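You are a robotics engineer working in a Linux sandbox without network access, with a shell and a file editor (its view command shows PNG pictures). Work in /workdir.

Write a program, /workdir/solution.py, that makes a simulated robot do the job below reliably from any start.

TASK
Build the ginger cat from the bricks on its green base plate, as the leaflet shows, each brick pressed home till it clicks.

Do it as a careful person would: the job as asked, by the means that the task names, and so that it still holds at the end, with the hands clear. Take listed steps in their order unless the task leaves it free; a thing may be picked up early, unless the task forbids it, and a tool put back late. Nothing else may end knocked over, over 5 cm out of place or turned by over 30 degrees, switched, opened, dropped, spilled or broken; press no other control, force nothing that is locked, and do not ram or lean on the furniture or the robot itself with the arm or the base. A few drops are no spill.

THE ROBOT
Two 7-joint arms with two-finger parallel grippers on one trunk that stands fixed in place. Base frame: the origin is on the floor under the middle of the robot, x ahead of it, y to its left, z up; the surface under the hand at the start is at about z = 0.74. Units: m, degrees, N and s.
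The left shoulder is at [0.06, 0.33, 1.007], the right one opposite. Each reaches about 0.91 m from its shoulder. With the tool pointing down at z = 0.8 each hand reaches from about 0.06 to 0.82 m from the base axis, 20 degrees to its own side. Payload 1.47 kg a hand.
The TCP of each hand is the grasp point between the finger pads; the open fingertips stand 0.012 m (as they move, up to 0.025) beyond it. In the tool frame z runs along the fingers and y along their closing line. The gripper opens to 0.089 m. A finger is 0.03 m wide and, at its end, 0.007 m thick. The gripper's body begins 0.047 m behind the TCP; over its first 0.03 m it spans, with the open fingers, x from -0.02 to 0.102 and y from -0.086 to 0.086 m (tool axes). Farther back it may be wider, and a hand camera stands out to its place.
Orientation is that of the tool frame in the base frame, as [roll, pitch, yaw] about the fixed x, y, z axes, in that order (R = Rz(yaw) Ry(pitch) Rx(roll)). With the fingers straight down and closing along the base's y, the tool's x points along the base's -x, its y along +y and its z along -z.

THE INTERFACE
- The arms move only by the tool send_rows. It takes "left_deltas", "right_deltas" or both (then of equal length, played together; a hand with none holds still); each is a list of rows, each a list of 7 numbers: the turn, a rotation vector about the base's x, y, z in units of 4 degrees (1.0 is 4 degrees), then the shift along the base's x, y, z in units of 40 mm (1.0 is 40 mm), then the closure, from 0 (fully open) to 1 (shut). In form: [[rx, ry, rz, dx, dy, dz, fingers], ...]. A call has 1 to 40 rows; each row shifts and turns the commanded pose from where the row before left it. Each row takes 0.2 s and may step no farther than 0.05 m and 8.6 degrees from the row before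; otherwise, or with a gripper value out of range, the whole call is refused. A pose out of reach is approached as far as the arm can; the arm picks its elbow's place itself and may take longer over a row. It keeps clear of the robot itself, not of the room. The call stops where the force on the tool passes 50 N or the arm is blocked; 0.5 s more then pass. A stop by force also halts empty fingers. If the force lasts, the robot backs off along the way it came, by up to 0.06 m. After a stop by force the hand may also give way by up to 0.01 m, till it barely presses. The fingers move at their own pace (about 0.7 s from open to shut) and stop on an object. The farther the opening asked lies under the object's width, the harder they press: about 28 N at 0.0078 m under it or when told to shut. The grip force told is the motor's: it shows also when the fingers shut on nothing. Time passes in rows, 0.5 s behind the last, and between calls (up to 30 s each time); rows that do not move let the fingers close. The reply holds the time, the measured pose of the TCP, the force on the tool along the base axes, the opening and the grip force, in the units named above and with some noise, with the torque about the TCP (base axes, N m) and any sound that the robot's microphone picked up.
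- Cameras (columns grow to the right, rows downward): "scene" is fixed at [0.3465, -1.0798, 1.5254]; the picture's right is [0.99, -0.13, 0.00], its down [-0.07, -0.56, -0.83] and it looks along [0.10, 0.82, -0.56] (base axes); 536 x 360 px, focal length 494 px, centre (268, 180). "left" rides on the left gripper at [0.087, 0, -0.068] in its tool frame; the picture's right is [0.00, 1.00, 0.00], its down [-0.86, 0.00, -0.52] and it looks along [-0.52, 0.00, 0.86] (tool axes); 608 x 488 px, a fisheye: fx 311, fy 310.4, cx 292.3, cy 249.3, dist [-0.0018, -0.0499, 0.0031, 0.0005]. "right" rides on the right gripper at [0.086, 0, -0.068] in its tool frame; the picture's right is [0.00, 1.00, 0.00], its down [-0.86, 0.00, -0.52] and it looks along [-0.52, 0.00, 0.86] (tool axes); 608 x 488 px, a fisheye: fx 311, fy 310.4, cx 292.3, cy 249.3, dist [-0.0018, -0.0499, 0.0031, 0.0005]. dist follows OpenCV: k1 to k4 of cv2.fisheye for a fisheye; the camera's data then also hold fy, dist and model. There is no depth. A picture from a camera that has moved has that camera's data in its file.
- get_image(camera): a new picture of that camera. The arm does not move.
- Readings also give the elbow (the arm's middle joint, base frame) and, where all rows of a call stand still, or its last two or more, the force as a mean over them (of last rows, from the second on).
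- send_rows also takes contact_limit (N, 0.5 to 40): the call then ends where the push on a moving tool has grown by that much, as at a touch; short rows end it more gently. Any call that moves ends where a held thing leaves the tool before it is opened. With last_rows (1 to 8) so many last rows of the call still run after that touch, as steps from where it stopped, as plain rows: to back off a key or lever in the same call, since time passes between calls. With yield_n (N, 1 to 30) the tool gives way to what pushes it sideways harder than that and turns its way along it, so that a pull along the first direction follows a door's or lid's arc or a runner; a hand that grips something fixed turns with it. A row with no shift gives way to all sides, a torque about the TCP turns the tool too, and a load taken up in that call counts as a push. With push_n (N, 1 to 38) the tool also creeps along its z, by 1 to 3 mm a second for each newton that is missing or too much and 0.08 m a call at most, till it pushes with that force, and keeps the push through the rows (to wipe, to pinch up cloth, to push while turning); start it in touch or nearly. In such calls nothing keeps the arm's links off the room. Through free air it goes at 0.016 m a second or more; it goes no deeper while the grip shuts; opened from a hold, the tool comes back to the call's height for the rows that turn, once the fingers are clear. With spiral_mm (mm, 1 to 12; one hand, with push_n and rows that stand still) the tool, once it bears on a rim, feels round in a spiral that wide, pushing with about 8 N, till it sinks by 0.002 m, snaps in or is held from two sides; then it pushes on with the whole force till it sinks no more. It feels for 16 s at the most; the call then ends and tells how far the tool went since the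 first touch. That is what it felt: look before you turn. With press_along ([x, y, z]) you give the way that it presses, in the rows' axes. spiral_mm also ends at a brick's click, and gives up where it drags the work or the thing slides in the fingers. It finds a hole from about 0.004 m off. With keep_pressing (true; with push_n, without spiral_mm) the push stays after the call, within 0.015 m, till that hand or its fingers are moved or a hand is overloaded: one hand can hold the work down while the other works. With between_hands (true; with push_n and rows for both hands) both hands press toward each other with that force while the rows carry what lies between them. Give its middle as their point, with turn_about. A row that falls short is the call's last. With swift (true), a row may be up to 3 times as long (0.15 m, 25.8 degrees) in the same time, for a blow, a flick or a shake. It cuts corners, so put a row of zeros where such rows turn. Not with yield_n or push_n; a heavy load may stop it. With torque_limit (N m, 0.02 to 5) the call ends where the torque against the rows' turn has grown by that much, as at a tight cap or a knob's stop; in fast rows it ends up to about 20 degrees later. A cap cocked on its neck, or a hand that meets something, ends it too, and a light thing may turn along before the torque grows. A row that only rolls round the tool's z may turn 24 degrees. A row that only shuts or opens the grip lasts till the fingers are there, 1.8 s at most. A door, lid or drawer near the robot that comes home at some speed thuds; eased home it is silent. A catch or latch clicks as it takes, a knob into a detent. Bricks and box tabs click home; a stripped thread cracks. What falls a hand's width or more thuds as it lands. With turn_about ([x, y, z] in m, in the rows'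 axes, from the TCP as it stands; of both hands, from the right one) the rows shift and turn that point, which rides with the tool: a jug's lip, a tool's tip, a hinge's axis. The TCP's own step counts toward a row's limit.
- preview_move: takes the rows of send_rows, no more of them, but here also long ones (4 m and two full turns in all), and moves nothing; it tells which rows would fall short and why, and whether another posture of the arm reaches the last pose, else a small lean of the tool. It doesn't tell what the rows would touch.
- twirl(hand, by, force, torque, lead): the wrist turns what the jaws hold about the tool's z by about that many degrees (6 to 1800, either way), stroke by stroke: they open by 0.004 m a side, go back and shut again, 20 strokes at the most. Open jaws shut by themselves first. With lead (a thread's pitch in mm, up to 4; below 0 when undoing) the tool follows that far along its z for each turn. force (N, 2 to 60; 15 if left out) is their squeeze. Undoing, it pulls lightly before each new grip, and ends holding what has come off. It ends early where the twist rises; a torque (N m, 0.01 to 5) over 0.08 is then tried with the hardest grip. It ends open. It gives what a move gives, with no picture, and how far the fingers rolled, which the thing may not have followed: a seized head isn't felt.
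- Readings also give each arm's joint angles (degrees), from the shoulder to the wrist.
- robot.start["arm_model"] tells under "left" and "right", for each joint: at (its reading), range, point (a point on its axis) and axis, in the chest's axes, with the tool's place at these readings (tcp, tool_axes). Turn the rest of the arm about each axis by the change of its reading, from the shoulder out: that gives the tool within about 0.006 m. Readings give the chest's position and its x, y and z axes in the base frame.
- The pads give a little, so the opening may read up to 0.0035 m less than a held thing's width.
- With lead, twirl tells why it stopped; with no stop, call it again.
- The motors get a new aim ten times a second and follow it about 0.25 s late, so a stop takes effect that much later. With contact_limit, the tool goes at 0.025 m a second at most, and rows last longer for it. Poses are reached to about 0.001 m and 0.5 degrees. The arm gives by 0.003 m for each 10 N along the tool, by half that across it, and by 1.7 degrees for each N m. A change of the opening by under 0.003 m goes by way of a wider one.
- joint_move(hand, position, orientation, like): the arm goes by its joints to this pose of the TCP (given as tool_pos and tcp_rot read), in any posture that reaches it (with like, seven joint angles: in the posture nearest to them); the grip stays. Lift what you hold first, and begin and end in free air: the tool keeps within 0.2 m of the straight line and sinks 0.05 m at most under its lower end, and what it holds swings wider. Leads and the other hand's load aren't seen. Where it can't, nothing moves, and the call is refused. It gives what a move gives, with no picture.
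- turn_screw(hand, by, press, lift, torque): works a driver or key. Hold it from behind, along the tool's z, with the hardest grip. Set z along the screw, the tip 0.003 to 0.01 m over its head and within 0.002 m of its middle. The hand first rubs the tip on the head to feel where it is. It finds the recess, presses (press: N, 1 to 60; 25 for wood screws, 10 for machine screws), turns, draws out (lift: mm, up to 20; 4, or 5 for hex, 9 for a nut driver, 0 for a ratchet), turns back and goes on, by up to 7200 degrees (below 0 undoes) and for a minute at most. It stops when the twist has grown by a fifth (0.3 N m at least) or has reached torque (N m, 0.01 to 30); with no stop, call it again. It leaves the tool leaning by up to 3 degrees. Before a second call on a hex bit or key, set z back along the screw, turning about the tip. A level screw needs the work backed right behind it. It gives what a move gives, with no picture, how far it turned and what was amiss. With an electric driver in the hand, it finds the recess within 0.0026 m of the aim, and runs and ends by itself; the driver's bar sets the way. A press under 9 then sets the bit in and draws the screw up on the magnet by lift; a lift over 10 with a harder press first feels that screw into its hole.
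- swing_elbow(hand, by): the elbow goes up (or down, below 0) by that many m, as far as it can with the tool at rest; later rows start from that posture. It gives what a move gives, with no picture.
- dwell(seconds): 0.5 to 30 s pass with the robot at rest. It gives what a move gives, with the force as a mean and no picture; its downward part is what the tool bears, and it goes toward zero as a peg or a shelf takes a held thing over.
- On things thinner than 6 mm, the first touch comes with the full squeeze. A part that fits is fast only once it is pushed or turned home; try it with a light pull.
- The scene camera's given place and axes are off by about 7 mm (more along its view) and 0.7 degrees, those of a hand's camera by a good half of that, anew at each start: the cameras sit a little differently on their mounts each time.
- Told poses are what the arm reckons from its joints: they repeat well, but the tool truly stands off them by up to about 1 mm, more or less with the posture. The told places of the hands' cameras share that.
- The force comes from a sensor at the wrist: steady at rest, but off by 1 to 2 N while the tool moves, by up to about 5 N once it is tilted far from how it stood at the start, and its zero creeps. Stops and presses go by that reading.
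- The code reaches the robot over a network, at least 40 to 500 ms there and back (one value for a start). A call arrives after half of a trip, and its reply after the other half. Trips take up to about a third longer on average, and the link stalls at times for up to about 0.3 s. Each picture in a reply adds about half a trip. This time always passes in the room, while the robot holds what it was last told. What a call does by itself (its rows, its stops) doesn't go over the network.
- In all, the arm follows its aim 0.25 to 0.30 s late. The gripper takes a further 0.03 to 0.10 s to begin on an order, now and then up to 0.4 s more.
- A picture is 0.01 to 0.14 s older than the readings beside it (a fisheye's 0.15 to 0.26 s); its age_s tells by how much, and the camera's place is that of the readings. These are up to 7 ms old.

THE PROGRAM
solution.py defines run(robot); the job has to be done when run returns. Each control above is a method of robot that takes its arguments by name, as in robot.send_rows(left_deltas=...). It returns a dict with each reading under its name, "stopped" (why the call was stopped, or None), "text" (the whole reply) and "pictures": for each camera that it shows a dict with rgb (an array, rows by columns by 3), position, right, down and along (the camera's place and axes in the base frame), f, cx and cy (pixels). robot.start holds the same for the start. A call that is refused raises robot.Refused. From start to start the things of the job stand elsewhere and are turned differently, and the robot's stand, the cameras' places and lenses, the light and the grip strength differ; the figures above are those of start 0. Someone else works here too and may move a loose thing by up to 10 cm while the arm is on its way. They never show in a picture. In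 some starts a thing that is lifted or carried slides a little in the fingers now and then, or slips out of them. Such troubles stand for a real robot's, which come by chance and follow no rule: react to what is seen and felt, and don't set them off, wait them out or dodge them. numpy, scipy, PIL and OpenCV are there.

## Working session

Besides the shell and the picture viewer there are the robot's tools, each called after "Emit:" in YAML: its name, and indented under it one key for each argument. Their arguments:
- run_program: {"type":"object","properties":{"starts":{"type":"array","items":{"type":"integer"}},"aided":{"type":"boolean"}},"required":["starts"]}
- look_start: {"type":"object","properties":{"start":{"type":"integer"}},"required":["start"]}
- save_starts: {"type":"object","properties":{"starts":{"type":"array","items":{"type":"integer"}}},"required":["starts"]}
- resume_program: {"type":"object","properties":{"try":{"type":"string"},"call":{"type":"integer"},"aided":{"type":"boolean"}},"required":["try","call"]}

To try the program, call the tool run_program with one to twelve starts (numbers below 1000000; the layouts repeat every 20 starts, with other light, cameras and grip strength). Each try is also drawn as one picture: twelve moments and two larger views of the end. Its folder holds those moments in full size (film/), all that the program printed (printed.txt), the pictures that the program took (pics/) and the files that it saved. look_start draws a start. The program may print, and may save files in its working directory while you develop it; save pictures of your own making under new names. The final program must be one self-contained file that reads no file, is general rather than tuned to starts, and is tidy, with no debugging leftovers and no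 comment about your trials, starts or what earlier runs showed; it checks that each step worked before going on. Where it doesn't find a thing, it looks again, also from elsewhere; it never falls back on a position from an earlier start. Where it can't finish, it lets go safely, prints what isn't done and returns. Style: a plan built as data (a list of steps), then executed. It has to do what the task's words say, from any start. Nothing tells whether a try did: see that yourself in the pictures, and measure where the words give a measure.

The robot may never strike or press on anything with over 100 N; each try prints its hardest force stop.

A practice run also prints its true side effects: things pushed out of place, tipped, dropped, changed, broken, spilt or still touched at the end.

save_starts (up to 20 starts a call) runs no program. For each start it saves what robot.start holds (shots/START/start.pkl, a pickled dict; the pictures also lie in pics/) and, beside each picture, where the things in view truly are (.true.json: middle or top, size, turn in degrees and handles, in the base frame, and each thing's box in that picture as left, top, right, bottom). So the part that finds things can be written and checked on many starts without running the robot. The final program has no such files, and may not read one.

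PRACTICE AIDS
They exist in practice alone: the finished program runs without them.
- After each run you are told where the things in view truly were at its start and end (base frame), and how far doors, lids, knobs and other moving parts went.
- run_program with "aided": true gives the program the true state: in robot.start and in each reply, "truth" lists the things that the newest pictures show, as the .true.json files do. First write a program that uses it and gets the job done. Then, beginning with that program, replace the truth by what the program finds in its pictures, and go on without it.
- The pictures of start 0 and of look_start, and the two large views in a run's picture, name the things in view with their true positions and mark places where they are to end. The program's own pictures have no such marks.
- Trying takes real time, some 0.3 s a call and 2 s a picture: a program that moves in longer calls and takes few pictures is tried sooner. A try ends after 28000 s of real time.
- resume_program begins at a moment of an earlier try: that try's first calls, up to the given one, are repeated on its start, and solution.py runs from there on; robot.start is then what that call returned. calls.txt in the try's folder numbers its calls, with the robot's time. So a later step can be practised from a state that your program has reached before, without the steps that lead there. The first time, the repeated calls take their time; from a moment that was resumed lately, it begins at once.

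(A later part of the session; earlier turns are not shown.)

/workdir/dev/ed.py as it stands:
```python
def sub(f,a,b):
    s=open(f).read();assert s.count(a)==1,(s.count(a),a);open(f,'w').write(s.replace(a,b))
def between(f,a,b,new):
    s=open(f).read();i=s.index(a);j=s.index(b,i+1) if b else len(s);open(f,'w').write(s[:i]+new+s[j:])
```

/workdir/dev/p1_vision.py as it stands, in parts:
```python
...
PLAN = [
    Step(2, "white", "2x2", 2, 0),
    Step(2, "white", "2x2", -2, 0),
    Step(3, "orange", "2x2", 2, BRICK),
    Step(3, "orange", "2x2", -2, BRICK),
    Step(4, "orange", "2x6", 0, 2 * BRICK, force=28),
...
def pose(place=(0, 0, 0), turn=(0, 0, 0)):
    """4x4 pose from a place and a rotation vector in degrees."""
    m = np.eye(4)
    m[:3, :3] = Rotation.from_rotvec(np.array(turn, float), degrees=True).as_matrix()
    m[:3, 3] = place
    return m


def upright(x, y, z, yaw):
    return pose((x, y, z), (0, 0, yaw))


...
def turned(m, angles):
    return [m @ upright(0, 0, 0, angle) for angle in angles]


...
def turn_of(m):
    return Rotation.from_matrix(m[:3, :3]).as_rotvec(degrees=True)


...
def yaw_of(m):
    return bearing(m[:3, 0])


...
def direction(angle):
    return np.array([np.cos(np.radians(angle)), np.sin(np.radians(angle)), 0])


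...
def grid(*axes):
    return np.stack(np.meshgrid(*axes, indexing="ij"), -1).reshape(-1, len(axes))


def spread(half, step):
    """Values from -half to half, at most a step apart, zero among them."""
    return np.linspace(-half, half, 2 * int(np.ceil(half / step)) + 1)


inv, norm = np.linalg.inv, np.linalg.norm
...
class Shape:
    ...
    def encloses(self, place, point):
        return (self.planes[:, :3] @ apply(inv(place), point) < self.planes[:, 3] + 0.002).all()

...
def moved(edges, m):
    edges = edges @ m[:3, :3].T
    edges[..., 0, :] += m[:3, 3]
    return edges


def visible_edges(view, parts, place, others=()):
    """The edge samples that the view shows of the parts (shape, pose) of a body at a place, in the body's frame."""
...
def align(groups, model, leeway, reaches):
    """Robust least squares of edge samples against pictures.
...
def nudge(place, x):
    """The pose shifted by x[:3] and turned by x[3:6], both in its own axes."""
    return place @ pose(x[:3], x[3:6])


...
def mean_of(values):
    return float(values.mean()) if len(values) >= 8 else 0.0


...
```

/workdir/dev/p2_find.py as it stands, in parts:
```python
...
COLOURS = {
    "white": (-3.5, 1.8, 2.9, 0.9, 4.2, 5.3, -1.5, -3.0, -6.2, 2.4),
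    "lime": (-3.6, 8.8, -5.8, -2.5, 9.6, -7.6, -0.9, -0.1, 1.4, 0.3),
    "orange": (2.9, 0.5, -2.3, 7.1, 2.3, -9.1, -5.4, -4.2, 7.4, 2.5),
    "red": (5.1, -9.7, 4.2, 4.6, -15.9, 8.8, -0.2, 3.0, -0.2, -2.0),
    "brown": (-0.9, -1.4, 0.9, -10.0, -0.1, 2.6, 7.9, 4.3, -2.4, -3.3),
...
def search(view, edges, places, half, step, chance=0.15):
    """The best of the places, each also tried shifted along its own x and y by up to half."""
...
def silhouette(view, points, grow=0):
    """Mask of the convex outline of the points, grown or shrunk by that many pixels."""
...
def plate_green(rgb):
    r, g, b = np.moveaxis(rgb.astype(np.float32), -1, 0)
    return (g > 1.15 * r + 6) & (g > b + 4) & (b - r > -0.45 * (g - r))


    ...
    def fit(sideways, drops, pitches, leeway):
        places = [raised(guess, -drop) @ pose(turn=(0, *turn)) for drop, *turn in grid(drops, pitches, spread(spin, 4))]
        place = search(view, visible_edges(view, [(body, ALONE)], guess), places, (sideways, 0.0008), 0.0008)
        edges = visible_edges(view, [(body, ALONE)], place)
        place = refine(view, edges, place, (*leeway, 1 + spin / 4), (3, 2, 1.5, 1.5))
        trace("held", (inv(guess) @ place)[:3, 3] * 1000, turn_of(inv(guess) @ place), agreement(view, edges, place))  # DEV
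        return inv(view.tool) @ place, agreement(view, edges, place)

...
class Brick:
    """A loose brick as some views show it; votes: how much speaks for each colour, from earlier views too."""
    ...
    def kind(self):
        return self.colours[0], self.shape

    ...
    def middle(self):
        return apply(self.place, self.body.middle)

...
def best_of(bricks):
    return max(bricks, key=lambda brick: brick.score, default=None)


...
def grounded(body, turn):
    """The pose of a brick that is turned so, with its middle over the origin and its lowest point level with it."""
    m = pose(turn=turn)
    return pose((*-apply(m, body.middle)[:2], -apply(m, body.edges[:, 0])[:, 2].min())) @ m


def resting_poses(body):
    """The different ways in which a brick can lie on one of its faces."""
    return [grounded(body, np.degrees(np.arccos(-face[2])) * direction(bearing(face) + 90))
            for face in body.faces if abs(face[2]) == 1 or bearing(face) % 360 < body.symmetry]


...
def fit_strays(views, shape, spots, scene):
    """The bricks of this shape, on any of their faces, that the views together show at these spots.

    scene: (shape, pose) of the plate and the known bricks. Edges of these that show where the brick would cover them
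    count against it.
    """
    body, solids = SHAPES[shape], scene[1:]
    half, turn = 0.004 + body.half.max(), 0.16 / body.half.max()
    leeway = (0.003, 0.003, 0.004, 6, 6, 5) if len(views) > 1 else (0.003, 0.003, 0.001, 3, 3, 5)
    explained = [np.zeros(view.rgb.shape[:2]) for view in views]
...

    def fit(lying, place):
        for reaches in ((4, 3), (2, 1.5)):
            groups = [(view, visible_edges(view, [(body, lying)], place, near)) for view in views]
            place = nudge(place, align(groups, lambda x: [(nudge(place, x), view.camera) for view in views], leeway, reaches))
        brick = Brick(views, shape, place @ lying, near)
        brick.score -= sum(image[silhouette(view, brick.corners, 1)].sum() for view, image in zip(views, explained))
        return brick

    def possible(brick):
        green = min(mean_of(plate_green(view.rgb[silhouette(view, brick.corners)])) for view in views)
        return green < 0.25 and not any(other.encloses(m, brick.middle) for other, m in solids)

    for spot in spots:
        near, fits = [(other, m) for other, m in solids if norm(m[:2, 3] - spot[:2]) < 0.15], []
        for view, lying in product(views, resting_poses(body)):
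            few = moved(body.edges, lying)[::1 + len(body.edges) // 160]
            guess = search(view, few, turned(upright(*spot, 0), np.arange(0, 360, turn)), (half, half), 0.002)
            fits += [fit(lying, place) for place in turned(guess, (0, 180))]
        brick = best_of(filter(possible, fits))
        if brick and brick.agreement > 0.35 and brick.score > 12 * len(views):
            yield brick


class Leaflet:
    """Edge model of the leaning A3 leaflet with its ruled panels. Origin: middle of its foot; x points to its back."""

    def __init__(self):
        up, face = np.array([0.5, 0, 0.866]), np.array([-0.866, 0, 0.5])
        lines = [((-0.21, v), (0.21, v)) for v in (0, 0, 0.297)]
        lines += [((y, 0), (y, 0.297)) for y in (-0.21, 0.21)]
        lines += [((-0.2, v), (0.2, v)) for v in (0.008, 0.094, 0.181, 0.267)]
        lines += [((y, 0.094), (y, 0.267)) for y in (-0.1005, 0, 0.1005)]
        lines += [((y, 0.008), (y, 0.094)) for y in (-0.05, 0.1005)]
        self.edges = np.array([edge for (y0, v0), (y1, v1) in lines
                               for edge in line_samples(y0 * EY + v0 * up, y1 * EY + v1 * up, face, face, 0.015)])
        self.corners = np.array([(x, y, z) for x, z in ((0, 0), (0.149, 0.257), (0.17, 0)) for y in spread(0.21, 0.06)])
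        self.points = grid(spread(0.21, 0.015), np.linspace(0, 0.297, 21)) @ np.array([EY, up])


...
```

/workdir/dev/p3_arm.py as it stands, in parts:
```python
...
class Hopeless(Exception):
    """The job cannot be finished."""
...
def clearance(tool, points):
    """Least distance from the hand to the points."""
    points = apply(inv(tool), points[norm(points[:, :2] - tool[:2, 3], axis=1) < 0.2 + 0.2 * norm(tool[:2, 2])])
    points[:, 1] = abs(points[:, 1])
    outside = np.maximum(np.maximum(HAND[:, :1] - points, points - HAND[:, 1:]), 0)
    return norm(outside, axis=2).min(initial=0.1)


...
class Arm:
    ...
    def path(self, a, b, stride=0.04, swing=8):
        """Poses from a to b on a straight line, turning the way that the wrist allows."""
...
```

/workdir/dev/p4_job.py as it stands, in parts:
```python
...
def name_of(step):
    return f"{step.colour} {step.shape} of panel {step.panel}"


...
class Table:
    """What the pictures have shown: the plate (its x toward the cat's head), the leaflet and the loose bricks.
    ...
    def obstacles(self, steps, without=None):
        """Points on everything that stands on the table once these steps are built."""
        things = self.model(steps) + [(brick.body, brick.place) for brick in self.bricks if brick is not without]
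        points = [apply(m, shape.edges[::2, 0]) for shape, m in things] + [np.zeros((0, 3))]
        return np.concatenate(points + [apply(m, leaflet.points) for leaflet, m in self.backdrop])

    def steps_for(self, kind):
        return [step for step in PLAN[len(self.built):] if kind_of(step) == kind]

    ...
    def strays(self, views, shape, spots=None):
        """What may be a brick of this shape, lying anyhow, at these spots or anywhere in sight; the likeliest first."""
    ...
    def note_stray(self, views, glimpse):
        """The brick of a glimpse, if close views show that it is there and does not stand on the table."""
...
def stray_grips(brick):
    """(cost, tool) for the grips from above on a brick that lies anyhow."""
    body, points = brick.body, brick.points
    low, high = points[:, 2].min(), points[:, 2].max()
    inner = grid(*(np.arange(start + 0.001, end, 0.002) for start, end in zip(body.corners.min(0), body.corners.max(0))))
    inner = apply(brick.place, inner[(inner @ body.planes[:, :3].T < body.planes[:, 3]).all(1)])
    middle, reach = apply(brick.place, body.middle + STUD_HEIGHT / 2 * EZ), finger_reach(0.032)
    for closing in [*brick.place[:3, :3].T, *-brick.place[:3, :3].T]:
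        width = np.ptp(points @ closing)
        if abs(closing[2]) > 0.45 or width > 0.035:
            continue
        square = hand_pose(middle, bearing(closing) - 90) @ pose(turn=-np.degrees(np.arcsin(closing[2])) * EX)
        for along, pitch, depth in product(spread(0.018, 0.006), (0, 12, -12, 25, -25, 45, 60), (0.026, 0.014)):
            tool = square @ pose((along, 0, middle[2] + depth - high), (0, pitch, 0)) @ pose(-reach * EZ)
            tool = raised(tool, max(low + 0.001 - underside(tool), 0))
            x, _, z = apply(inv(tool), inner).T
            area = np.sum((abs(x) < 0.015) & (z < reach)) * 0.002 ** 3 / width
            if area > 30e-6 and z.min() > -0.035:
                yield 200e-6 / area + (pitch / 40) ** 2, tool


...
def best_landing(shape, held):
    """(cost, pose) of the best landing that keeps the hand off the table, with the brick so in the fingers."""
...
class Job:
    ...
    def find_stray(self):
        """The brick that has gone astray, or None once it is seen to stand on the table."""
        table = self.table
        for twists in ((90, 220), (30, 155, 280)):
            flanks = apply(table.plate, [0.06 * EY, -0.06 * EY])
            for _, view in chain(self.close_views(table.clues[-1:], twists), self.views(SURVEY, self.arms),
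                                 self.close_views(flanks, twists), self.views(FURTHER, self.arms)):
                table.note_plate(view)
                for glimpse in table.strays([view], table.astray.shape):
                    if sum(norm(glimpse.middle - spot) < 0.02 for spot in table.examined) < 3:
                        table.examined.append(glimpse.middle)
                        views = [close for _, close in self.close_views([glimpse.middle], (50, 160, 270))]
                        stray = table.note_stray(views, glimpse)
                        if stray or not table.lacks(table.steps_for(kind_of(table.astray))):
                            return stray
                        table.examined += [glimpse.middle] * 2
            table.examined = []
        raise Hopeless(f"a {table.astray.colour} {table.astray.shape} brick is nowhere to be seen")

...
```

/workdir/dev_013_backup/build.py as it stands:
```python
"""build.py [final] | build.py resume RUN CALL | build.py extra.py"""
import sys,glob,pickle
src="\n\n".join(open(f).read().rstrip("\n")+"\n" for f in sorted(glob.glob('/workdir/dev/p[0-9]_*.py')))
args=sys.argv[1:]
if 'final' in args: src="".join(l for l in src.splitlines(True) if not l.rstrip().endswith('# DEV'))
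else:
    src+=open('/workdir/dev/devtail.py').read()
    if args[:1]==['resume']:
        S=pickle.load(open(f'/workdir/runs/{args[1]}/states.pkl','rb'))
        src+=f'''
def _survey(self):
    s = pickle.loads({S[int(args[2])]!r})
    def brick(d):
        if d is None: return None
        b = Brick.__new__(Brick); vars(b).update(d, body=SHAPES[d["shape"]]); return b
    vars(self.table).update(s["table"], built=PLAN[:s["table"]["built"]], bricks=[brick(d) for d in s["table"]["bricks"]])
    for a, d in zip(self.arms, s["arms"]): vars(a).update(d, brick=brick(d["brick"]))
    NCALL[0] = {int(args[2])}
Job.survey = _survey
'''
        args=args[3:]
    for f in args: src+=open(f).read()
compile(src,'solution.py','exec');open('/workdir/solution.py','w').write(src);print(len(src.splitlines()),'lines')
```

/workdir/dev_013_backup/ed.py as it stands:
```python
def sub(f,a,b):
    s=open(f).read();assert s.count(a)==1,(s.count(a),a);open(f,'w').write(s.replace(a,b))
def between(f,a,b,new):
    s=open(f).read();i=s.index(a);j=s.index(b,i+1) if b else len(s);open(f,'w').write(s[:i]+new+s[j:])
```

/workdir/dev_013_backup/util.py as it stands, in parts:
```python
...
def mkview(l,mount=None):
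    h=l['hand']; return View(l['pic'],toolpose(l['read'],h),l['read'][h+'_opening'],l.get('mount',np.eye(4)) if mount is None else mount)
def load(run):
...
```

```bash
cd /workdir; python - <<'E'
import sys; sys.path.insert(0,'dev')
from ed import *
f='dev/p2_find.py'
between(f,"    def fit(lying, place):","class Leaflet:",'''    def fit(lying, place):
        near = [(other, m) for other, m in solids if norm((m - place)[:2, 3]) < 0.15]
        for reaches in ((4, 3), (2, 1.5)):
            groups = [(view, visible_edges(view, [(body, lying)], place, near)) for view in views]
            place = nudge(place, align(groups, lambda x: [(nudge(place, x), view.camera) for view in views], leeway, reaches))
        brick = Brick(views, shape, place @ lying, near)
        brick.score -= sum(image[silhouette(view, brick.corners, 1)].sum() for view, image in zip(views, explained))
        return brick

    def guesses(spot, poses, yaws, reach):
        for view, lying in product(views, poses):
            few = moved(body.edges, lying)[::1 + len(body.edges) // 160]
            yield lying, search(view, few, turned(upright(*spot, 0), yaws), (reach, reach), 0.002)

    def possible(brick):
        green = min(mean_of(plate_green(view.rgb[silhouette(view, brick.corners)])) for view in views)
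        return green < 0.25 and not any(other.encloses(m, brick.middle) for other, m in solids)

    tried = []
    for spot in spots:
        if any(norm(np.subtract(spot, other) / (half, half, 0.002)) < 0.7 for other in tried):
            continue
        tried.append(spot)
        fits = [fit(lying, place) for lying, guess in guesses(spot, resting_poses(body), np.arange(0, 360, turn), half)
                for place in turned(guess, (0, 180))]
        flat = best_of(fits)
        if len(views) > 1 and 0.22 < flat.agreement < 0.45:
            leaning = [grounded(body, turn_of(pose(turn=tilt * direction(yaw_of(flat.place) + way)) @ flat.place))
                       for tilt, way in grid((12, 26), range(0, 360, 45))]
            fits += [fit(*guess) for guess in guesses((*flat.middle[:2], spot[2]), leaning, spread(12, 4), 0.012)]
        brick = best_of(filter(possible, fits))
        if brick and brick.agreement > 0.35 and brick.score > 12 * len(views):
            yield brick


''')
sub(f,'''"""The bricks of this shape, on any of their faces, that''','''"""The bricks of this shape, on any of their faces or leaning, that''')
sub('dev/p4_job.py',"(0.026, 0.014))","(0.026, 0.016, 0.01))")
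E
cat > dev/t28.py <<'E'
from util import *
for run,i,k in eval(sys.argv[1]):
    L=load(run); l=L[i]; V=[mkview(L[j]) for j in range(i,i+4)]; del L
    T=Table(); T.plate,T.leaflet,T.built=l['plate'],l['leaflet'],PLAN[:l['built']]
    for kk,p in l['bricks']:
        b=Brick(V[:1],kk[1],p); b.votes={c:10*(c==kk[0]) for c in COLOURS}; T.bricks.append(b)
    T.astray=T.steps_for(k)[0]; t=time.time()
    print(run,i,k,[(t['centre'],t['tilt']) for t in l['truth'] if kind(t)==k and (t['tilt'] or t['centre'][2]>.753)])
    G=T.strays(V[:1],k[1]); print('   %.0fs'%(time.time()-t))
    for g in G[:1]:
        r=T.note_stray(V[1:],g)
        print('   glimpse',g.middle,'%.0f %.2f %.0f'%(np.degrees(np.arccos(g.place[2,2])),g.agreement,g.score),'->',r and (r.middle,round(np.degrees(np.arccos(r.place[2,2]))),round(r.agreement,2),round(r.score)))
        if r:
            ob=T.obstacles(T.built); W=[(c+best_landing(r.shape,inv(tool)@r.place)[0],clearance(tool,ob)) for c,tool in stray_grips(r)]
            print('   grips',len(W),sorted(w for w in W if w[1]>.0015)[:1])
    print('   %.0fs'%(time.time()-t))
E
cd dev; (OMP_NUM_THREADS=1 timeout 500 python -u t28.py "[('021_start13',41,('orange','2x6'))]" &  OMP_NUM_THREADS=1 timeout 500 python -u t28.py "[('021_start18',79,('white','2x4')),('020_start4',93,('brown','2x2')),('020_start1',69,('white','round'))]" > /tmp/o2; wait; cat /tmp/o2)
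```

```text
021_start13 41 ('orange', '2x6') [([0.62, -0.322, 0.769], 32)]
   38s
   glimpse [ 0.622 -0.321  0.763] 13 0.46 96 -> (array([ 0.619, -0.323,  0.767]), 32, 0.62, 530)
   grips 0 []
   108s
021_start18 79 ('white', '2x4') [([0.605, -0.115, 0.752], 180)]
   20s
   glimpse [ 0.605 -0.115  0.754] 180 0.79 144 -> (array([ 0.605, -0.114,  0.754]), 180, 0.79, 431)
   grips 294 [(np.float64(17.282459798519838), np.float64(0.001654004786605566))]
   53s
020_start4 93 ('brown', '2x2') [([0.454, -0.049, 0.766], 90)]
   5s
   glimpse [ 0.455 -0.051  0.766] 90 0.45 21 -> (array([ 0.455, -0.051,  0.766]), 90, 0.4, 54)
   grips 551 [(np.float64(4.446486542111831), np.float64(0.0016424150549634242))]
   20s
020_start1 69 ('white', 'round') []
   4s
   glimpse [0.442 0.057 0.756] 94 0.35 13 -> (array([0.436, 0.054, 0.77 ]), 12, 0.58, 115)
   grips 525 [(np.float64(0.4998108191347701), np.float64(0.029671518914353715))]
   25s
```

```bash
cd /workdir; python - <<'E'
import sys; sys.path.insert(0,'dev')
from ed import *
sub('dev/p4_job.py',"abs(closing[2]) > 0.45","abs(closing[2]) > 0.72")
sub('dev/p4_job.py','raise Hopeless(f"a {table.astray.colour} {table.astray.shape} brick is nowhere to be seen")','raise Hopeless(f"the {name_of(table.astray)} is nowhere to be seen")')
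E
python dev/build.py
```

```text
1894 lines
```

Emit:
run_program:
  starts: [320,321,322,323,324,325,328,329,331,333,335,336]

```text
start 320: the program ran to its end; ended at 1180 s after 606 calls; force stops 0; side effects: none; picture: runs/022_start320/film.png
truly, at the start (base frame, m): green base plate middle [0.507, 0.084, 0.745], turned -26.0 degrees; white two-by-two brick middle [0.682, -0.082, 0.752], turned 154.0 degrees; white two-by-two brick middle [0.482, -0.03, 0.752], turned -72.0 degrees; orange two-by-two brick middle [0.58, -0.051, 0.752], turned 125.0 degrees; orange two-by-two brick middle [0.397, -0.263, 0.752], turned -73.0 degrees; orange two-by-six brick middle [0.497, 0.226, 0.752], turned -8.0 degrees; orange two-by-two brick middle [0.364, -0.324, 0.752], turned 156.0 degrees; brown two-by-two brick middle [0.371, -0.137, 0.752], turned -129.0 degrees; white two-by-two brick middle [0.376, 0.123, 0.752], turned -57.0 degrees; orange two-by-two brick middle [0.694, 0.128, 0.752], turned -176.0 degrees; red two-by-two building plate middle [0.6, 0.321, 0.745], turned 149.0 degrees; brown two-by-two brick middle [0.407, 0.265, 0.752], turned -173.0 degrees; white two-by-four brick middle [0.52, -0.125, 0.752], turned 121.0 degrees; light green one-by-two brick middle [0.335, 0.275, 0.752], turned -17.0 degrees; orange two-by-two brick middle [0.61, 0.238, 0.752], turned 25.0 degrees; light green one-by-two brick middle [0.699, 0.009, 0.752], turned -172.0 degrees
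truly, at the end (base frame, m): green base plate middle [0.495, 0.074, 0.745], turned -28.0 degrees; white two-by-two brick middle [0.467, 0.09, 0.816], turned 152.0 degrees; white two-by-two brick middle [0.523, 0.059, 0.758], turned 62.0 degrees; orange two-by-two brick middle [0.537, 0.052, 0.835], turned -119.0 degrees; orange two-by-two brick middle [0.523, 0.059, 0.777], turned -28.0 degrees; orange two-by-six brick middle [0.495, 0.075, 0.797], turned -28.0 degrees; orange two-by-two brick middle [0.466, 0.09, 0.777], turned -118.0 degrees; brown two-by-two brick middle [0.537, 0.052, 0.854], turned -119.0 degrees; white two-by-two brick middle [0.466, 0.09, 0.758], turned 62.0 degrees; orange two-by-two brick middle [0.467, 0.09, 0.861], turned 62.0 degrees; brown two-by-two brick middle [0.495, 0.075, 0.816], turned 62.0 degrees; white two-by-four brick middle [0.467, 0.09, 0.841], turned 152.0 degrees; orange two-by-two brick middle [0.523, 0.059, 0.816], turned -118.0 degrees; light green one-by-two brick middle [0.488, 0.078, 0.86], turned 62.0 degrees; orange two-by-two sloped brick middle [0.481, 0.082, 0.88], turned 152.0 degrees; orange two-by-two sloped brick middle [0.453, 0.097, 0.88], turned -29.0 degrees
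brown 2x2 of panel 5: the fingers did not close on the brick's sides
brown 2x2 of panel 5: the fingers did not close on the brick's sides
brown 2x2 of panel 5: the fingers did not close on the brick's sides
brown 2x2 of panel 5: the fingers did not close on the brick's sides
The cat is built, and every brick has clicked home.
built 18 calls 606 pics 114 real 1409 cpu 136

start 321: the program ran to its end; ended at 1541 s after 705 calls; force stops 0; side effects: none; picture: runs/022_start321/film.png
truly, at the start (base frame, m): green base plate middle [0.573, -0.074, 0.745], turned -90.0 degrees; white two-by-two brick middle [0.669, -0.151, 0.752], turned 50.0 degrees; white two-by-two brick middle [0.526, -0.427, 0.752], turned 157.0 degrees; orange two-by-two brick middle [0.435, 0.15, 0.752], turned 72.0 degrees; orange two-by-two brick middle [0.559, -0.305, 0.752], turned -117.0 degrees; orange two-by-six brick middle [0.618, 0.213, 0.752], turned 134.0 degrees; orange two-by-two brick middle [0.434, 0.047, 0.752], turned 153.0 degrees; brown two-by-two brick middle [0.678, -0.062, 0.752], turned 14.0 degrees; white two-by-two brick middle [0.38, 0.151, 0.752], turned -171.0 degrees; orange two-by-two brick middle [0.576, 0.027, 0.752], turned 74.0 degrees; red two-by-two building plate middle [0.674, 0.115, 0.745], turned 159.0 degrees; brown two-by-two brick middle [0.521, 0.218, 0.752], turned -76.0 degrees; white two-by-four brick middle [0.477, -0.085, 0.752], turned 100.0 degrees; light green one-by-two brick middle [0.711, 0.017, 0.752], turned 68.0 degrees; orange two-by-two brick middle [0.419, -0.119, 0.752], turned -149.0 degrees; light green one-by-two brick middle [0.507, 0.085, 0.752], turned -133.0 degrees
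truly, at the end (base frame, m): green base plate middle [0.569, -0.074, 0.745], turned -92.0 degrees; brown two-by-two brick middle [0.571, -0.025, 0.854], turned 178.0 degrees; white two-by-four brick middle [0.568, -0.106, 0.841], turned -92.0 degrees; light green one-by-two brick middle [0.568, -0.129, 0.861], turned 178.0 degrees; orange two-by-two sloped brick middle [0.568, -0.121, 0.88], turned 88.0 degrees; orange two-by-two sloped brick middle [0.569, -0.089, 0.88], turned -92.0 degrees; white round brick middle [0.571, -0.025, 0.873], turned -2.0 degrees
orange 2x2 of panel 3: the brick is not where it was seen
lime 1x2 of panel 8: the brick is not where it was seen
lime 1x2 of panel 8: the brick slipped out of the fingers
lime 1x2 of panel 8: the brick is not where it was seen
The cat is built, and every brick has clicked home.
built 18 calls 705 pics 137 real 1873 cpu 381

start 322: the program ran to its end; ended at 1134 s after 527 calls; force stops 0; side effects: none; picture: runs/022_start322/film.png
truly, at the start (base frame, m): green base plate middle [0.439, -0.046, 0.745], turned -99.0 degrees; white two-by-two brick middle [0.4, -0.426, 0.752], turned 180.0 degrees; white two-by-two brick middle [0.242, 0.029, 0.752], turned -50.0 degrees; orange two-by-two brick middle [0.279, 0.231, 0.752], turned 11.0 degrees; orange two-by-two brick middle [0.306, -0.024, 0.752], turned -165.0 degrees; orange two-by-six brick middle [0.388, 0.315, 0.752], turned -104.0 degrees; orange two-by-two brick middle [0.233, -0.142, 0.752], turned -47.0 degrees; brown two-by-two brick middle [0.456, -0.206, 0.752], turned -178.0 degrees; white two-by-two brick middle [0.251, 0.144, 0.752], turned -45.0 degrees; orange two-by-two brick middle [0.372, -0.29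, 0.752], turned 63.0 degrees; red two-by-two building plate middle [0.618, 0.158, 0.745], turned -102.0 degrees; brown two-by-two brick middle [0.617, 0.02, 0.752], turned -18.0 degrees; white two-by-four brick middle [0.508, 0.068, 0.752], turned 25.0 degrees; light green one-by-two brick middle [0.431, 0.142, 0.752], turned 16.0 degrees; orange two-by-two brick middle [0.287, 0.086, 0.752], turned -175.0 degrees; light green one-by-two brick middle [0.513, 0.361, 0.752], turned 85.0 degrees
truly, at the end (base frame, m): green base plate middle [0.437, -0.041, 0.745], turned -99.0 degrees; white two-by-two brick middle [0.432, -0.073, 0.758], turned -9.0 degrees; orange two-by-two brick middle [0.445, 0.006, 0.835], turned 171.0 degrees; orange two-by-six brick middle [0.437, -0.041, 0.797], turned 81.0 degrees; orange two-by-two brick middle [0.432, -0.073, 0.777], turned 81.0 degrees; orange two-by-two brick middle [0.44, -0.119, 0.757], turned -96.0 degrees; brown two-by-two brick middle [0.445, 0.006, 0.854], turned 171.0 degrees; white two-by-four brick middle [0.432, -0.073, 0.841], turned 81.0 degrees; light green one-by-two brick middle [0.431, 0.142, 0.752], turned 16.0 degrees; orange two-by-two brick middle [0.442, -0.01, 0.816], turned 81.0 degrees; light green one-by-two brick middle [0.429, -0.097, 0.86], turned -9.0 degrees; orange two-by-two sloped brick middle [0.398, 0.194, 0.752], turned 59.0 degrees; orange two-by-two sloped brick middle [0.344, 0.111, 0.752], turned 78.0 degrees; white round brick middle [0.248, -0.395, 0.752], turned 25.0 degrees
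white 2x2 of panel 2: the brick is not where it was seen
orange 2x2 of panel 3: the brick cannot be gripped as planned
brown 2x2 of panel 5: the brick slipped out of the fingers
orange 2x2 of panel 5: the brick slipped out of the fingers
orange 2x2 of panel 8: the brick is not where it was seen
orange 2x2 of panel 8: the fingers met something beside the brick
orange 2x2 of panel 8: the brick is not where it was seen
orange 2x2 of panel 8: the fingers met something beside the brick
orange 2x2 of panel 8: the brick is not where it was seen
orange 2x2 of panel 8: the brick is not where it was seen
orange 2x2 of panel 8: the brick is not where it was seen
orange 2x2 of panel 8: the brick is not where it was seen
Stopped: the brick is not where it was seen
Not built: orange 2x2 of panel 8, lime 1x2 of panel 8, orange slope of panel 9, orange slope of panel 9, white round of panel 9
built 13 calls 527 pics 117 real 1333 cpu 182

start 323: the program ran to its end; ended at 1176 s after 673 calls; force stops 0; side effects: none; picture: runs/022_start323/film.png
truly, at the start (base frame, m): green base plate middle [0.433, -0.035, 0.745], turned -151.0 degrees; white two-by-two brick middle [0.32, -0.101, 0.752], turned 10.0 degrees; white two-by-two brick middle [0.549, -0.049, 0.752], turned 159.0 degrees; orange two-by-two brick middle [0.64, 0.136, 0.752], turned 28.0 degrees; orange two-by-two brick middle [0.357, -0.211, 0.752], turned 125.0 degrees; orange two-by-six brick middle [0.589, 0.238, 0.752], turned 146.0 degrees; orange two-by-two brick middle [0.613, -0.156, 0.752], turned 162.0 degrees; brown two-by-two brick middle [0.577, -0.318, 0.752], turned 7.0 degrees; white two-by-two brick middle [0.618, -0.099, 0.752], turned -160.0 degrees; orange two-by-two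 brick middle [0.332, -0.446, 0.752], turned 59.0 degrees; red two-by-two building plate middle [0.688, -0.08, 0.745], turned 65.0 degrees; brown two-by-two brick middle [0.418, 0.076, 0.752], turned 151.0 degrees; white two-by-four brick middle [0.468, -0.241, 0.752], turned -168.0 degrees; light green one-by-two brick middle [0.311, -0.037, 0.752], turned -32.0 degrees; orange two-by-two brick middle [0.604, 0.062, 0.752], turned 144.0 degrees; light green one-by-two brick middle [0.435, 0.19, 0.752], turned -155.0 degrees
truly, at the end (base frame, m): green base plate middle [0.427, -0.039, 0.745], turned -147.0 degrees; white two-by-two brick middle [0.4, -0.056, 0.758], turned 123.0 degrees; white two-by-two brick middle [0.4, -0.056, 0.816], turned -147.0 degrees; orange two-by-two brick middle [0.399, -0.057, 0.861], turned -57.0 degrees; orange two-by-two brick middle [0.454, -0.022, 0.777], turned -147.0 degrees; orange two-by-six brick middle [0.427, -0.039, 0.797], turned -147.0 degrees; orange two-by-two brick middle [0.454, -0.022, 0.816], turned -57.0 degrees; brown two-by-two brick middle [0.467, -0.013, 0.854], turned 123.0 degrees; white two-by-two brick middle [0.454, -0.022, 0.758], turned -57.0 degrees; orange two-by-two brick middle [0.4, -0.056, 0.777], turned -147.0 degrees; red two-by-two building plate middle [0.4, -0.057, 0.829], turned 33.0 degrees; brown two-by-two brick middle [0.427, -0.039, 0.816], turned 33.0 degrees; white two-by-four brick middle [0.4, -0.057, 0.841], turned -147.0 degrees; light green one-by-two brick middle [0.379, -0.07, 0.86], turned -57.0 degrees; orange two-by-two brick middle [0.467, -0.013, 0.835], turned -57.0 degrees; light green one-by-two brick middle [0.42, -0.044, 0.861], turned 123.0 degrees
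white 2x2 of panel 2: the fingers did not close on the brick's sides
white 2x2 of panel 2: the brick is not where it was seen
lime 1x2 of panel 8: the brick is not where it was seen
white round of panel 9: a joint of the model came loose
The cat is built, and every brick has clicked home.
built 18 calls 673 pics 124 real 1457 cpu 161

start 324: the program ran to its end; ended at 1062 s after 545 calls; force stops 0; side effects: none; picture: runs/022_start324/film.png
truly, at the start (base frame, m): green base plate middle [0.488, -0.043, 0.745], turned -70.0 degrees; white two-by-two brick middle [0.448, 0.078, 0.752], turned 49.0 degrees; white two-by-two brick middle [0.288, -0.186, 0.752], turned -83.0 degrees; orange two-by-two brick middle [0.372, -0.114, 0.752], turned -66.0 degrees; orange two-by-two brick middle [0.378, 0.056, 0.752], turned 52.0 degrees; orange two-by-six brick middle [0.356, 0.276, 0.752], turned 174.0 degrees; orange two-by-two brick middle [0.37, -0.271, 0.752], turned -168.0 degrees; brown two-by-two brick middle [0.493, -0.167, 0.752], turned -73.0 degrees; white two-by-two brick middle [0.245, 0.153, 0.752], turned 73.0 degrees; orange two-by-two brick middle [0.394, -0.395, 0.752], turned 70.0 degrees; red two-by-two building plate middle [0.457, 0.242, 0.745], turned -8.0 degrees; brown two-by-two brick middle [0.498, 0.152, 0.752], turned 112.0 degrees; white two-by-four brick middle [0.478, -0.321, 0.752], turned -143.0 degrees; light green one-by-two brick middle [0.388, -0.005, 0.752], turned -44.0 degrees; orange two-by-two brick middle [0.227, -0.066, 0.752], turned 114.0 degrees; light green one-by-two brick middle [0.27, 0.057, 0.752], turned -98.0 degrees
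truly, at the end (base frame, m): green base plate middle [0.484, -0.045, 0.745], turned -72.0 degrees; white two-by-two brick middle [0.494, -0.076, 0.758], turned 108.0 degrees; orange two-by-six brick middle [0.484, -0.045, 0.797], turned 108.0 degrees; brown two-by-two brick middle [0.469, 0.0, 0.854], turned 18.0 degrees; white two-by-four brick middle [0.494, -0.076, 0.841], turned 108.0 degrees; light green one-by-two brick middle [0.502, -0.098, 0.861], turned 18.0 degrees; orange two-by-two sloped brick middle [0.489, -0.06, 0.88], turned -72.0 degrees; orange two-by-two sloped brick middle [0.499, -0.091, 0.88], turned 108.0 degrees; white round brick middle [0.469, 0.0, 0.873], turned 18.0 degrees
The cat is built, and every brick has clicked home.
built 18 calls 545 pics 104 real 1206 cpu 91

start 325: the program ran to its end; ended at 1173 s after 608 calls; force stops 0; side effects: none; picture: runs/022_start325/film.png
truly, at the start (base frame, m): green base plate middle [0.669, -0.024, 0.745], turned 93.0 degrees; white two-by-two brick middle [0.436, -0.054, 0.752], turned 124.0 degrees; white two-by-two brick middle [0.519, -0.045, 0.752], turned 149.0 degrees; orange two-by-two brick middle [0.648, 0.097, 0.752], turned 56.0 degrees; orange two-by-two brick middle [0.491, -0.131, 0.752], turned 81.0 degrees; orange two-by-six brick middle [0.461, 0.245, 0.752], turned 148.0 degrees; orange two-by-two brick middle [0.435, -0.413, 0.752], turned -23.0 degrees; brown two-by-two brick middle [0.623, -0.222, 0.752], turned -98.0 degrees; white two-by-two brick middle [0.355, 0.045, 0.752], turned -147.0 degrees; orange two-by-two brick middle [0.539, -0.236, 0.752], turned 39.0 degrees; red two-by-two building plate middle [0.405, -0.125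, 0.745], turned 171.0 degrees; brown two-by-two brick middle [0.465, 0.355, 0.752], turned -4.0 degrees; white two-by-four brick middle [0.434, 0.135, 0.752], turned -130.0 degrees; light green one-by-two brick middle [0.501, 0.019, 0.752], turned -73.0 degrees; orange two-by-two brick middle [0.736, 0.3, 0.752], turned -8.0 degrees; light green one-by-two brick middle [0.323, 0.148, 0.752], turned 22.0 degrees
truly, at the end (base frame, m): green base plate middle [0.662, -0.027, 0.745], turned 93.0 degrees; white two-by-two brick middle [0.664, -0.059, 0.758], turned -87.0 degrees; white two-by-two brick middle [0.664, -0.059, 0.816], turned -87.0 degrees; orange two-by-two brick middle [0.661, 0.005, 0.816], turned 3.0 degrees; orange two-by-six brick middle [0.662, -0.027, 0.797], turned 93.0 degrees; orange two-by-two brick middle [0.664, -0.059, 0.777], turned -177.0 degrees; brown two-by-two brick middle [0.662, -0.027, 0.816], turned -177.0 degrees; white two-by-two brick middle [0.66, 0.005, 0.758], turned -177.0 degrees; orange two-by-two brick middle [0.664, -0.059, 0.861], turned -86.0 degrees; brown two-by-two brick middle [0.66, 0.021, 0.854], turned -87.0 degrees; white two-by-four brick middle [0.664, -0.059, 0.841], turned 93.0 degrees; orange two-by-two brick middle [0.66, 0.021, 0.835], turned -87.0 degrees; light green one-by-two brick middle [0.666, -0.082, 0.861], turned 4.0 degrees; orange two-by-two sloped brick middle [0.665, -0.074, 0.88], turned 94.0 degrees; orange two-by-two sloped brick middle [0.663, -0.043, 0.88], turned -86.0 degrees; white round brick middle [0.66, 0.021, 0.873], turned -177.0 degrees
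orange slope of panel 9: the brick is not where it was seen
The cat is built, and every brick has clicked home.
built 18 calls 608 pics 119 real 1422 cpu 124

start 328: the program ran to its end; ended at 1070 s after 578 calls; force stops 0; side effects: none; picture: runs/022_start328/film.png
truly, at the start (base frame, m): green base plate middle [0.375, -0.067, 0.745], turned -108.0 degrees; white two-by-two brick middle [0.228, -0.147, 0.752], turned 99.0 degrees; white two-by-two brick middle [0.489, -0.11, 0.752], turned 70.0 degrees; orange two-by-two brick middle [0.428, 0.383, 0.752], turned 97.0 degrees; orange two-by-two brick middle [0.44, -0.201, 0.752], turned -151.0 degrees; orange two-by-six brick middle [0.333, 0.093, 0.752], turned 168.0 degrees; orange two-by-two brick middle [0.417, -0.34, 0.752], turned -18.0 degrees; brown two-by-two brick middle [0.464, 0.047, 0.752], turned 40.0 degrees; white two-by-two brick middle [0.295, 0.16, 0.752], turned 153.0 degrees; orange two-by-two brick middle [0.267, -0.224, 0.752], turned 62.0 degrees; red two-by-two building plate middle [0.325, 0.339, 0.745], turned 101.0 degrees; brown two-by-two brick middle [0.506, 0.231, 0.752], turned -125.0 degrees; white two-by-four brick middle [0.25, -0.034, 0.752], turned -106.0 degrees; light green one-by-two brick middle [0.554, 0.307, 0.752], turned -84.0 degrees; orange two-by-two brick middle [0.69, 0.165, 0.752], turned -35.0 degrees; light green one-by-two brick middle [0.593, 0.074, 0.752], turned 123.0 degrees
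truly, at the end (base frame, m): green base plate middle [0.373, -0.07, 0.745], turned -107.0 degrees; orange two-by-two brick middle [0.382, -0.039, 0.816], turned -17.0 degrees; orange two-by-six brick middle [0.373, -0.07, 0.797], turned -107.0 degrees; brown two-by-two brick middle [0.386, -0.024, 0.854], turned 163.0 degrees; brown two-by-two brick middle [0.373, -0.07, 0.816], turned 163.0 degrees; white two-by-four brick middle [0.363, -0.1, 0.841], turned -106.0 degrees; light green one-by-two brick middle [0.357, -0.123, 0.861], turned 164.0 degrees; orange two-by-two sloped brick middle [0.368, -0.085, 0.88], turned -107.0 degrees; orange two-by-two sloped brick middle [0.359, -0.116, 0.88], turned 74.0 degrees; white round brick middle [0.387, -0.024, 0.873], turned 73.0 degrees
brown 2x2 of panel 7: the fingers did not close on the brick's sides
brown 2x2 of panel 7: the brick is not where it was seen
The cat is built, and every brick has clicked home.
built 18 calls 578 pics 109 real 1260 cpu 84

start 329: the program ran to its end; ended at 901 s after 557 calls; force stops 0; side effects: none; picture: runs/022_start329/film.png
truly, at the start (base frame, m): green base plate middle [0.454, -0.011, 0.745], turned -88.0 degrees; white two-by-two brick middle [0.284, -0.222, 0.752], turned 97.0 degrees; white two-by-two brick middle [0.597, -0.169, 0.752], turned 49.0 degrees; orange two-by-two brick middle [0.305, -0.025, 0.752], turned 94.0 degrees; orange two-by-two brick middle [0.479, -0.192, 0.752], turned -63.0 degrees; orange two-by-six brick middle [0.474, 0.318, 0.752], turned 157.0 degrees; orange two-by-two brick middle [0.472, -0.11, 0.752], turned 70.0 degrees; brown two-by-two brick middle [0.407, -0.241, 0.752], turned 16.0 degrees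; white two-by-two brick middle [0.617, 0.142, 0.752], turned 160.0 degrees; orange two-by-two brick middle [0.589, -0.355, 0.752], turned -56.0 degrees; red two-by-two building plate middle [0.572, -0.047, 0.745], turned -16.0 degrees; brown two-by-two brick middle [0.593, 0.239, 0.752], turned -112.0 degrees; white two-by-four brick middle [0.459, 0.164, 0.752], turned -41.0 degrees; light green one-by-two brick middle [0.538, 0.032, 0.752], turned -17.0 degrees; orange two-by-two brick middle [0.637, 0.056, 0.752], turned -39.0 degrees; light green one-by-two brick middle [0.315, 0.249, 0.752], turned 58.0 degrees
truly, at the end (base frame, m): green base plate middle [0.448, -0.013, 0.745], turned -89.0 degrees; white two-by-two brick middle [0.448, -0.045, 0.758], turned -89.0 degrees; orange two-by-two brick middle [0.448, -0.045, 0.777], turned 1.0 degrees; orange two-by-six brick middle [0.448, -0.013, 0.797], turned 91.0 degrees; brown two-by-two brick middle [0.447, 0.035, 0.854], turned 90.0 degrees; white two-by-four brick middle [0.448, -0.045, 0.841], turned -89.0 degrees; light green one-by-two brick middle [0.449, -0.069, 0.861], turned 1.0 degrees; orange two-by-two sloped brick middle [0.448, -0.061, 0.88], turned 91.0 degrees; orange two-by-two sloped brick middle [0.448, -0.029, 0.88], turned -89.0 degrees; white round brick middle [0.448, 0.035, 0.873], turned -180.0 degrees
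The cat is built, and every brick has clicked home.
built 18 calls 557 pics 109 real 1160 cpu 105

start 331: the program ran to its end; ended at 1299 s after 664 calls; force stops 0; side effects: none; picture: runs/022_start331/film.png
truly, at the start (base frame, m): green base plate middle [0.681, -0.275, 0.745], turned 84.0 degrees; white two-by-two brick middle [0.609, -0.496, 0.752], turned 156.0 degrees; white two-by-two brick middle [0.546, -0.414, 0.752], turned -164.0 degrees; orange two-by-two brick middle [0.488, -0.078, 0.752], turned -118.0 degrees; orange two-by-two brick middle [0.566, -0.222, 0.752], turned 24.0 degrees; orange two-by-six brick middle [0.634, 0.16, 0.752], turned -162.0 degrees; orange two-by-two brick middle [0.583, -0.077, 0.752], turned 17.0 degrees; brown two-by-two brick middle [0.416, -0.135, 0.752], turned 118.0 degrees; white two-by-two brick middle [0.423, 0.107, 0.752], turned 33.0 degrees; orange two-by-two brick middle [0.452, -0.276, 0.752], turned -98.0 degrees; red two-by-two building plate middle [0.649, 0.034, 0.745], turned -123.0 degrees; brown two-by-two brick middle [0.718, -0.062, 0.752], turned 121.0 degrees; white two-by-four brick middle [0.454, 0.026, 0.752], turned -71.0 degrees; light green one-by-two brick middle [0.636, -0.037, 0.752], turned -93.0 degrees; orange two-by-two brick middle [0.494, -0.144, 0.752], turned 72.0 degrees; light green one-by-two brick middle [0.552, -0.133, 0.752], turned -6.0 degrees
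truly, at the end (base frame, m): green base plate middle [0.674, -0.275, 0.745], turned 86.0 degrees; white two-by-two brick middle [0.672, -0.307, 0.816], turned -4.0 degrees; white two-by-two brick middle [0.672, -0.307, 0.758], turned -4.0 degrees; orange two-by-two brick middle [0.677, -0.243, 0.777], turned -94.0 degrees; orange two-by-two brick middle [0.678, -0.227, 0.835], turned 176.0 degrees; orange two-by-six brick middle [0.675, -0.275, 0.796], turned -94.0 degrees; orange two-by-two brick middle [0.673, -0.307, 0.861], turned -94.0 degrees; brown two-by-two brick middle [0.675, -0.275, 0.816], turned -4.0 degrees; white two-by-two brick middle [0.677, -0.243, 0.758], turned 176.0 degrees; orange two-by-two brick middle [0.672, -0.307, 0.777], turned 86.0 degrees; red two-by-two building plate middle [0.672, -0.307, 0.828], turned -94.0 degrees; brown two-by-two brick middle [0.678, -0.227, 0.854], turned 176.0 degrees; white two-by-four brick middle [0.672, -0.307, 0.841], turned 86.0 degrees; light green one-by-two brick middle [0.674, -0.283, 0.861], turned 176.0 degrees; orange two-by-two brick middle [0.677, -0.243, 0.816], turned -4.0 degrees; light green one-by-two brick middle [0.671, -0.331, 0.861], turned 176.0 degrees
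The cat is built, and every brick has clicked home.
built 18 calls 664 pics 136 real 1504 cpu 154

start 333: the program ran to its end; ended at 1181 s after 623 calls; force stops 0; side effects: none; picture: runs/022_start333/film.png
truly, at the start (base frame, m): green base plate middle [0.61, -0.324, 0.745], turned -159.0 degrees; white two-by-two brick middle [0.639, -0.155, 0.752], turned 3.0 degrees; white two-by-two brick middle [0.465, -0.352, 0.752], turned 90.0 degrees; orange two-by-two brick middle [0.443, 0.077, 0.752], turned 153.0 degrees; orange two-by-two brick middle [0.422, -0.451, 0.752], turned 44.0 degrees; orange two-by-six brick middle [0.566, -0.023, 0.752], turned -165.0 degrees; orange two-by-two brick middle [0.488, -0.494, 0.752], turned -166.0 degrees; brown two-by-two brick middle [0.602, -0.478, 0.752], turned -32.0 degrees; white two-by-two brick middle [0.398, 0.002, 0.752], turned -152.0 degrees; orange two-by-two brick middle [0.496, -0.087, 0.752], turned 29.0 degrees; red two-by-two building plate middle [0.626, 0.085, 0.745], turned -155.0 degrees; brown two-by-two brick middle [0.613, 0.178, 0.752], turned -109.0 degrees; white two-by-four brick middle [0.565, -0.135, 0.752], turned -78.0 degrees; light green one-by-two brick middle [0.358, 0.087, 0.752], turned -122.0 degrees; orange two-by-two brick middle [0.52, 0.131, 0.752], turned -14.0 degrees; light green one-by-two brick middle [0.563, 0.258, 0.752], turned -28.0 degrees
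truly, at the end (base frame, m): green base plate middle [0.604, -0.326, 0.745], turned -157.0 degrees; white two-by-two brick middle [0.575, -0.339, 0.816], turned 113.0 degrees; white two-by-two brick middle [0.575, -0.339, 0.758], turned -157.0 degrees; orange two-by-two brick middle [0.648, -0.307, 0.835], turned -156.0 degrees; orange two-by-two brick middle [0.575, -0.339, 0.777], turned -157.0 degrees; orange two-by-six brick middle [0.604, -0.326, 0.797], turned -157.0 degrees; orange two-by-two brick middle [0.633, -0.314, 0.777], turned -67.0 degrees; brown two-by-two brick middle [0.604, -0.326, 0.816], turned 113.0 degrees; white two-by-two brick middle [0.633, -0.314, 0.758], turned -67.0 degrees; orange two-by-two brick middle [0.633, -0.314, 0.816], turned -66.0 degrees; red two-by-two building plate middle [0.575, -0.339, 0.829], turned -157.0 degrees; brown two-by-two brick middle [0.648, -0.307, 0.854], turned 23.0 degrees; white two-by-four brick middle [0.575, -0.339, 0.841], turned 23.0 degrees; light green one-by-two brick middle [0.553, -0.348, 0.861], turned -66.0 degrees; orange two-by-two brick middle [0.575, -0.339, 0.861], turned -157.0 degrees; light green one-by-two brick middle [0.597, -0.329, 0.86], turned -67.0 degrees
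lime 1x2 of panel 8: the brick is not where it was seen
orange slope of panel 9: the brick is not where it was seen
The cat is built, and every brick has clicked home.
built 18 calls 623 pics 121 real 1410 cpu 145

start 335: the program ran to its end; ended at 1061 s after 576 calls; force stops 0; side effects: none; picture: runs/022_start335/film.png
truly, at the start (base frame, m): green base plate middle [0.53, -0.112, 0.745], turned 162.0 degrees; white two-by-two brick middle [0.532, 0.03, 0.752], turned 163.0 degrees; white two-by-two brick middle [0.353, -0.19, 0.752], turned 98.0 degrees; orange two-by-two brick middle [0.691, 0.228, 0.752], turned 80.0 degrees; orange two-by-two brick middle [0.343, -0.38, 0.752], turned 55.0 degrees; orange two-by-six brick middle [0.643, 0.078, 0.752], turned 144.0 degrees; orange two-by-two brick middle [0.288, 0.03, 0.752], turned 145.0 degrees; brown two-by-two brick middle [0.423, -0.356, 0.752], turned 95.0 degrees; white two-by-two brick middle [0.446, 0.084, 0.752], turned 121.0 degrees; orange two-by-two brick middle [0.424, -0.257, 0.752], turned 145.0 degrees; red two-by-two building plate middle [0.353, 0.281, 0.745], turned -4.0 degrees; brown two-by-two brick middle [0.327, 0.091, 0.752], turned 142.0 degrees; white two-by-four brick middle [0.396, -0.081, 0.752], turned -163.0 degrees; light green one-by-two brick middle [0.493, 0.28, 0.752], turned 87.0 degrees; orange two-by-two brick middle [0.388, 0.003, 0.752], turned 165.0 degrees; light green one-by-two brick middle [0.431, 0.189, 0.752], turned -134.0 degrees
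truly, at the end (base frame, m): green base plate middle [0.524, -0.114, 0.745], turned 159.0 degrees; orange two-by-two brick middle [0.494, -0.102, 0.86], turned -21.0 degrees; orange two-by-six brick middle [0.524, -0.113, 0.797], turned 159.0 degrees; orange two-by-two brick middle [0.553, -0.125, 0.816], turned -111.0 degrees; brown two-by-two brick middle [0.524, -0.113, 0.816], turned -111.0 degrees; white two-by-two brick middle [0.554, -0.125, 0.758], turned 159.0 degrees; orange two-by-two brick middle [0.554, -0.125, 0.777], turned 159.0 degrees; brown two-by-two brick middle [0.569, -0.131, 0.854], turned 159.0 degrees; white two-by-four brick middle [0.494, -0.102, 0.841], turned -21.0 degrees; light green one-by-two brick middle [0.516, -0.111, 0.86], turned 69.0 degrees; orange two-by-two brick middle [0.568, -0.131, 0.835], turned 159.0 degrees; orange two-by-two sloped brick middle [0.479, -0.097, 0.88], turned -21.0 degrees; orange two-by-two sloped brick middle [0.509, -0.108, 0.88], turned 159.0 degrees; white round brick middle [0.569, -0.131, 0.873], turned -111.0 degrees
red flat of panel 6: the fingers did not close on the brick's sides
red flat of panel 6: the brick is not where it was seen
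The cat is built, and every brick has clicked home.
built 18 calls 576 pics 111 real 1289 cpu 117

start 336: the program ran to its end; ended at 1025 s after 556 calls; force stops 0; side effects: none; picture: runs/022_start336/film.png
truly, at the start (base frame, m): green base plate middle [0.402, -0.105, 0.745], turned 44.0 degrees; white two-by-two brick middle [0.6, -0.226, 0.752], turned -28.0 degrees; white two-by-two brick middle [0.56, -0.376, 0.752], turned -84.0 degrees; orange two-by-two brick middle [0.549, 0.038, 0.752], turned 135.0 degrees; orange two-by-two brick middle [0.541, -0.243, 0.752], turned -115.0 degrees; orange two-by-six brick middle [0.578, -0.071, 0.752], turned 172.0 degrees; orange two-by-two brick middle [0.372, -0.228, 0.752], turned 125.0 degrees; brown two-by-two brick middle [0.348, -0.375, 0.752], turned -151.0 degrees; white two-by-two brick middle [0.631, 0.218, 0.752], turned -42.0 degrees; orange two-by-two brick middle [0.524, -0.434, 0.752], turned -167.0 degrees; red two-by-two building plate middle [0.418, 0.015, 0.745], turned 11.0 degrees; brown two-by-two brick middle [0.458, 0.135, 0.752], turned 129.0 degrees; white two-by-four brick middle [0.429, -0.443, 0.752], turned 55.0 degrees; light green one-by-two brick middle [0.432, 0.189, 0.752], turned 129.0 degrees; orange two-by-two brick middle [0.638, -0.285, 0.752], turned -101.0 degrees; light green one-by-two brick middle [0.429, 0.247, 0.752], turned -119.0 degrees
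truly, at the end (base frame, m): green base plate middle [0.395, -0.106, 0.745], turned 45.0 degrees; white two-by-two brick middle [0.373, -0.129, 0.758], turned 45.0 degrees; brown two-by-two brick middle [0.429, -0.072, 0.854], turned 45.0 degrees; white two-by-four brick middle [0.373, -0.129, 0.841], turned -135.0 degrees; light green one-by-two brick middle [0.356, -0.146, 0.861], turned -45.0 degrees; orange two-by-two sloped brick middle [0.384, -0.118, 0.88], turned -135.0 degrees; orange two-by-two sloped brick middle [0.361, -0.141, 0.88], turned 45.0 degrees; white round brick middle [0.429, -0.072, 0.873], turned 45.0 degrees
The cat is built, and every brick has clicked home.
built 18 calls 556 pics 108 real 1290 cpu 113
```

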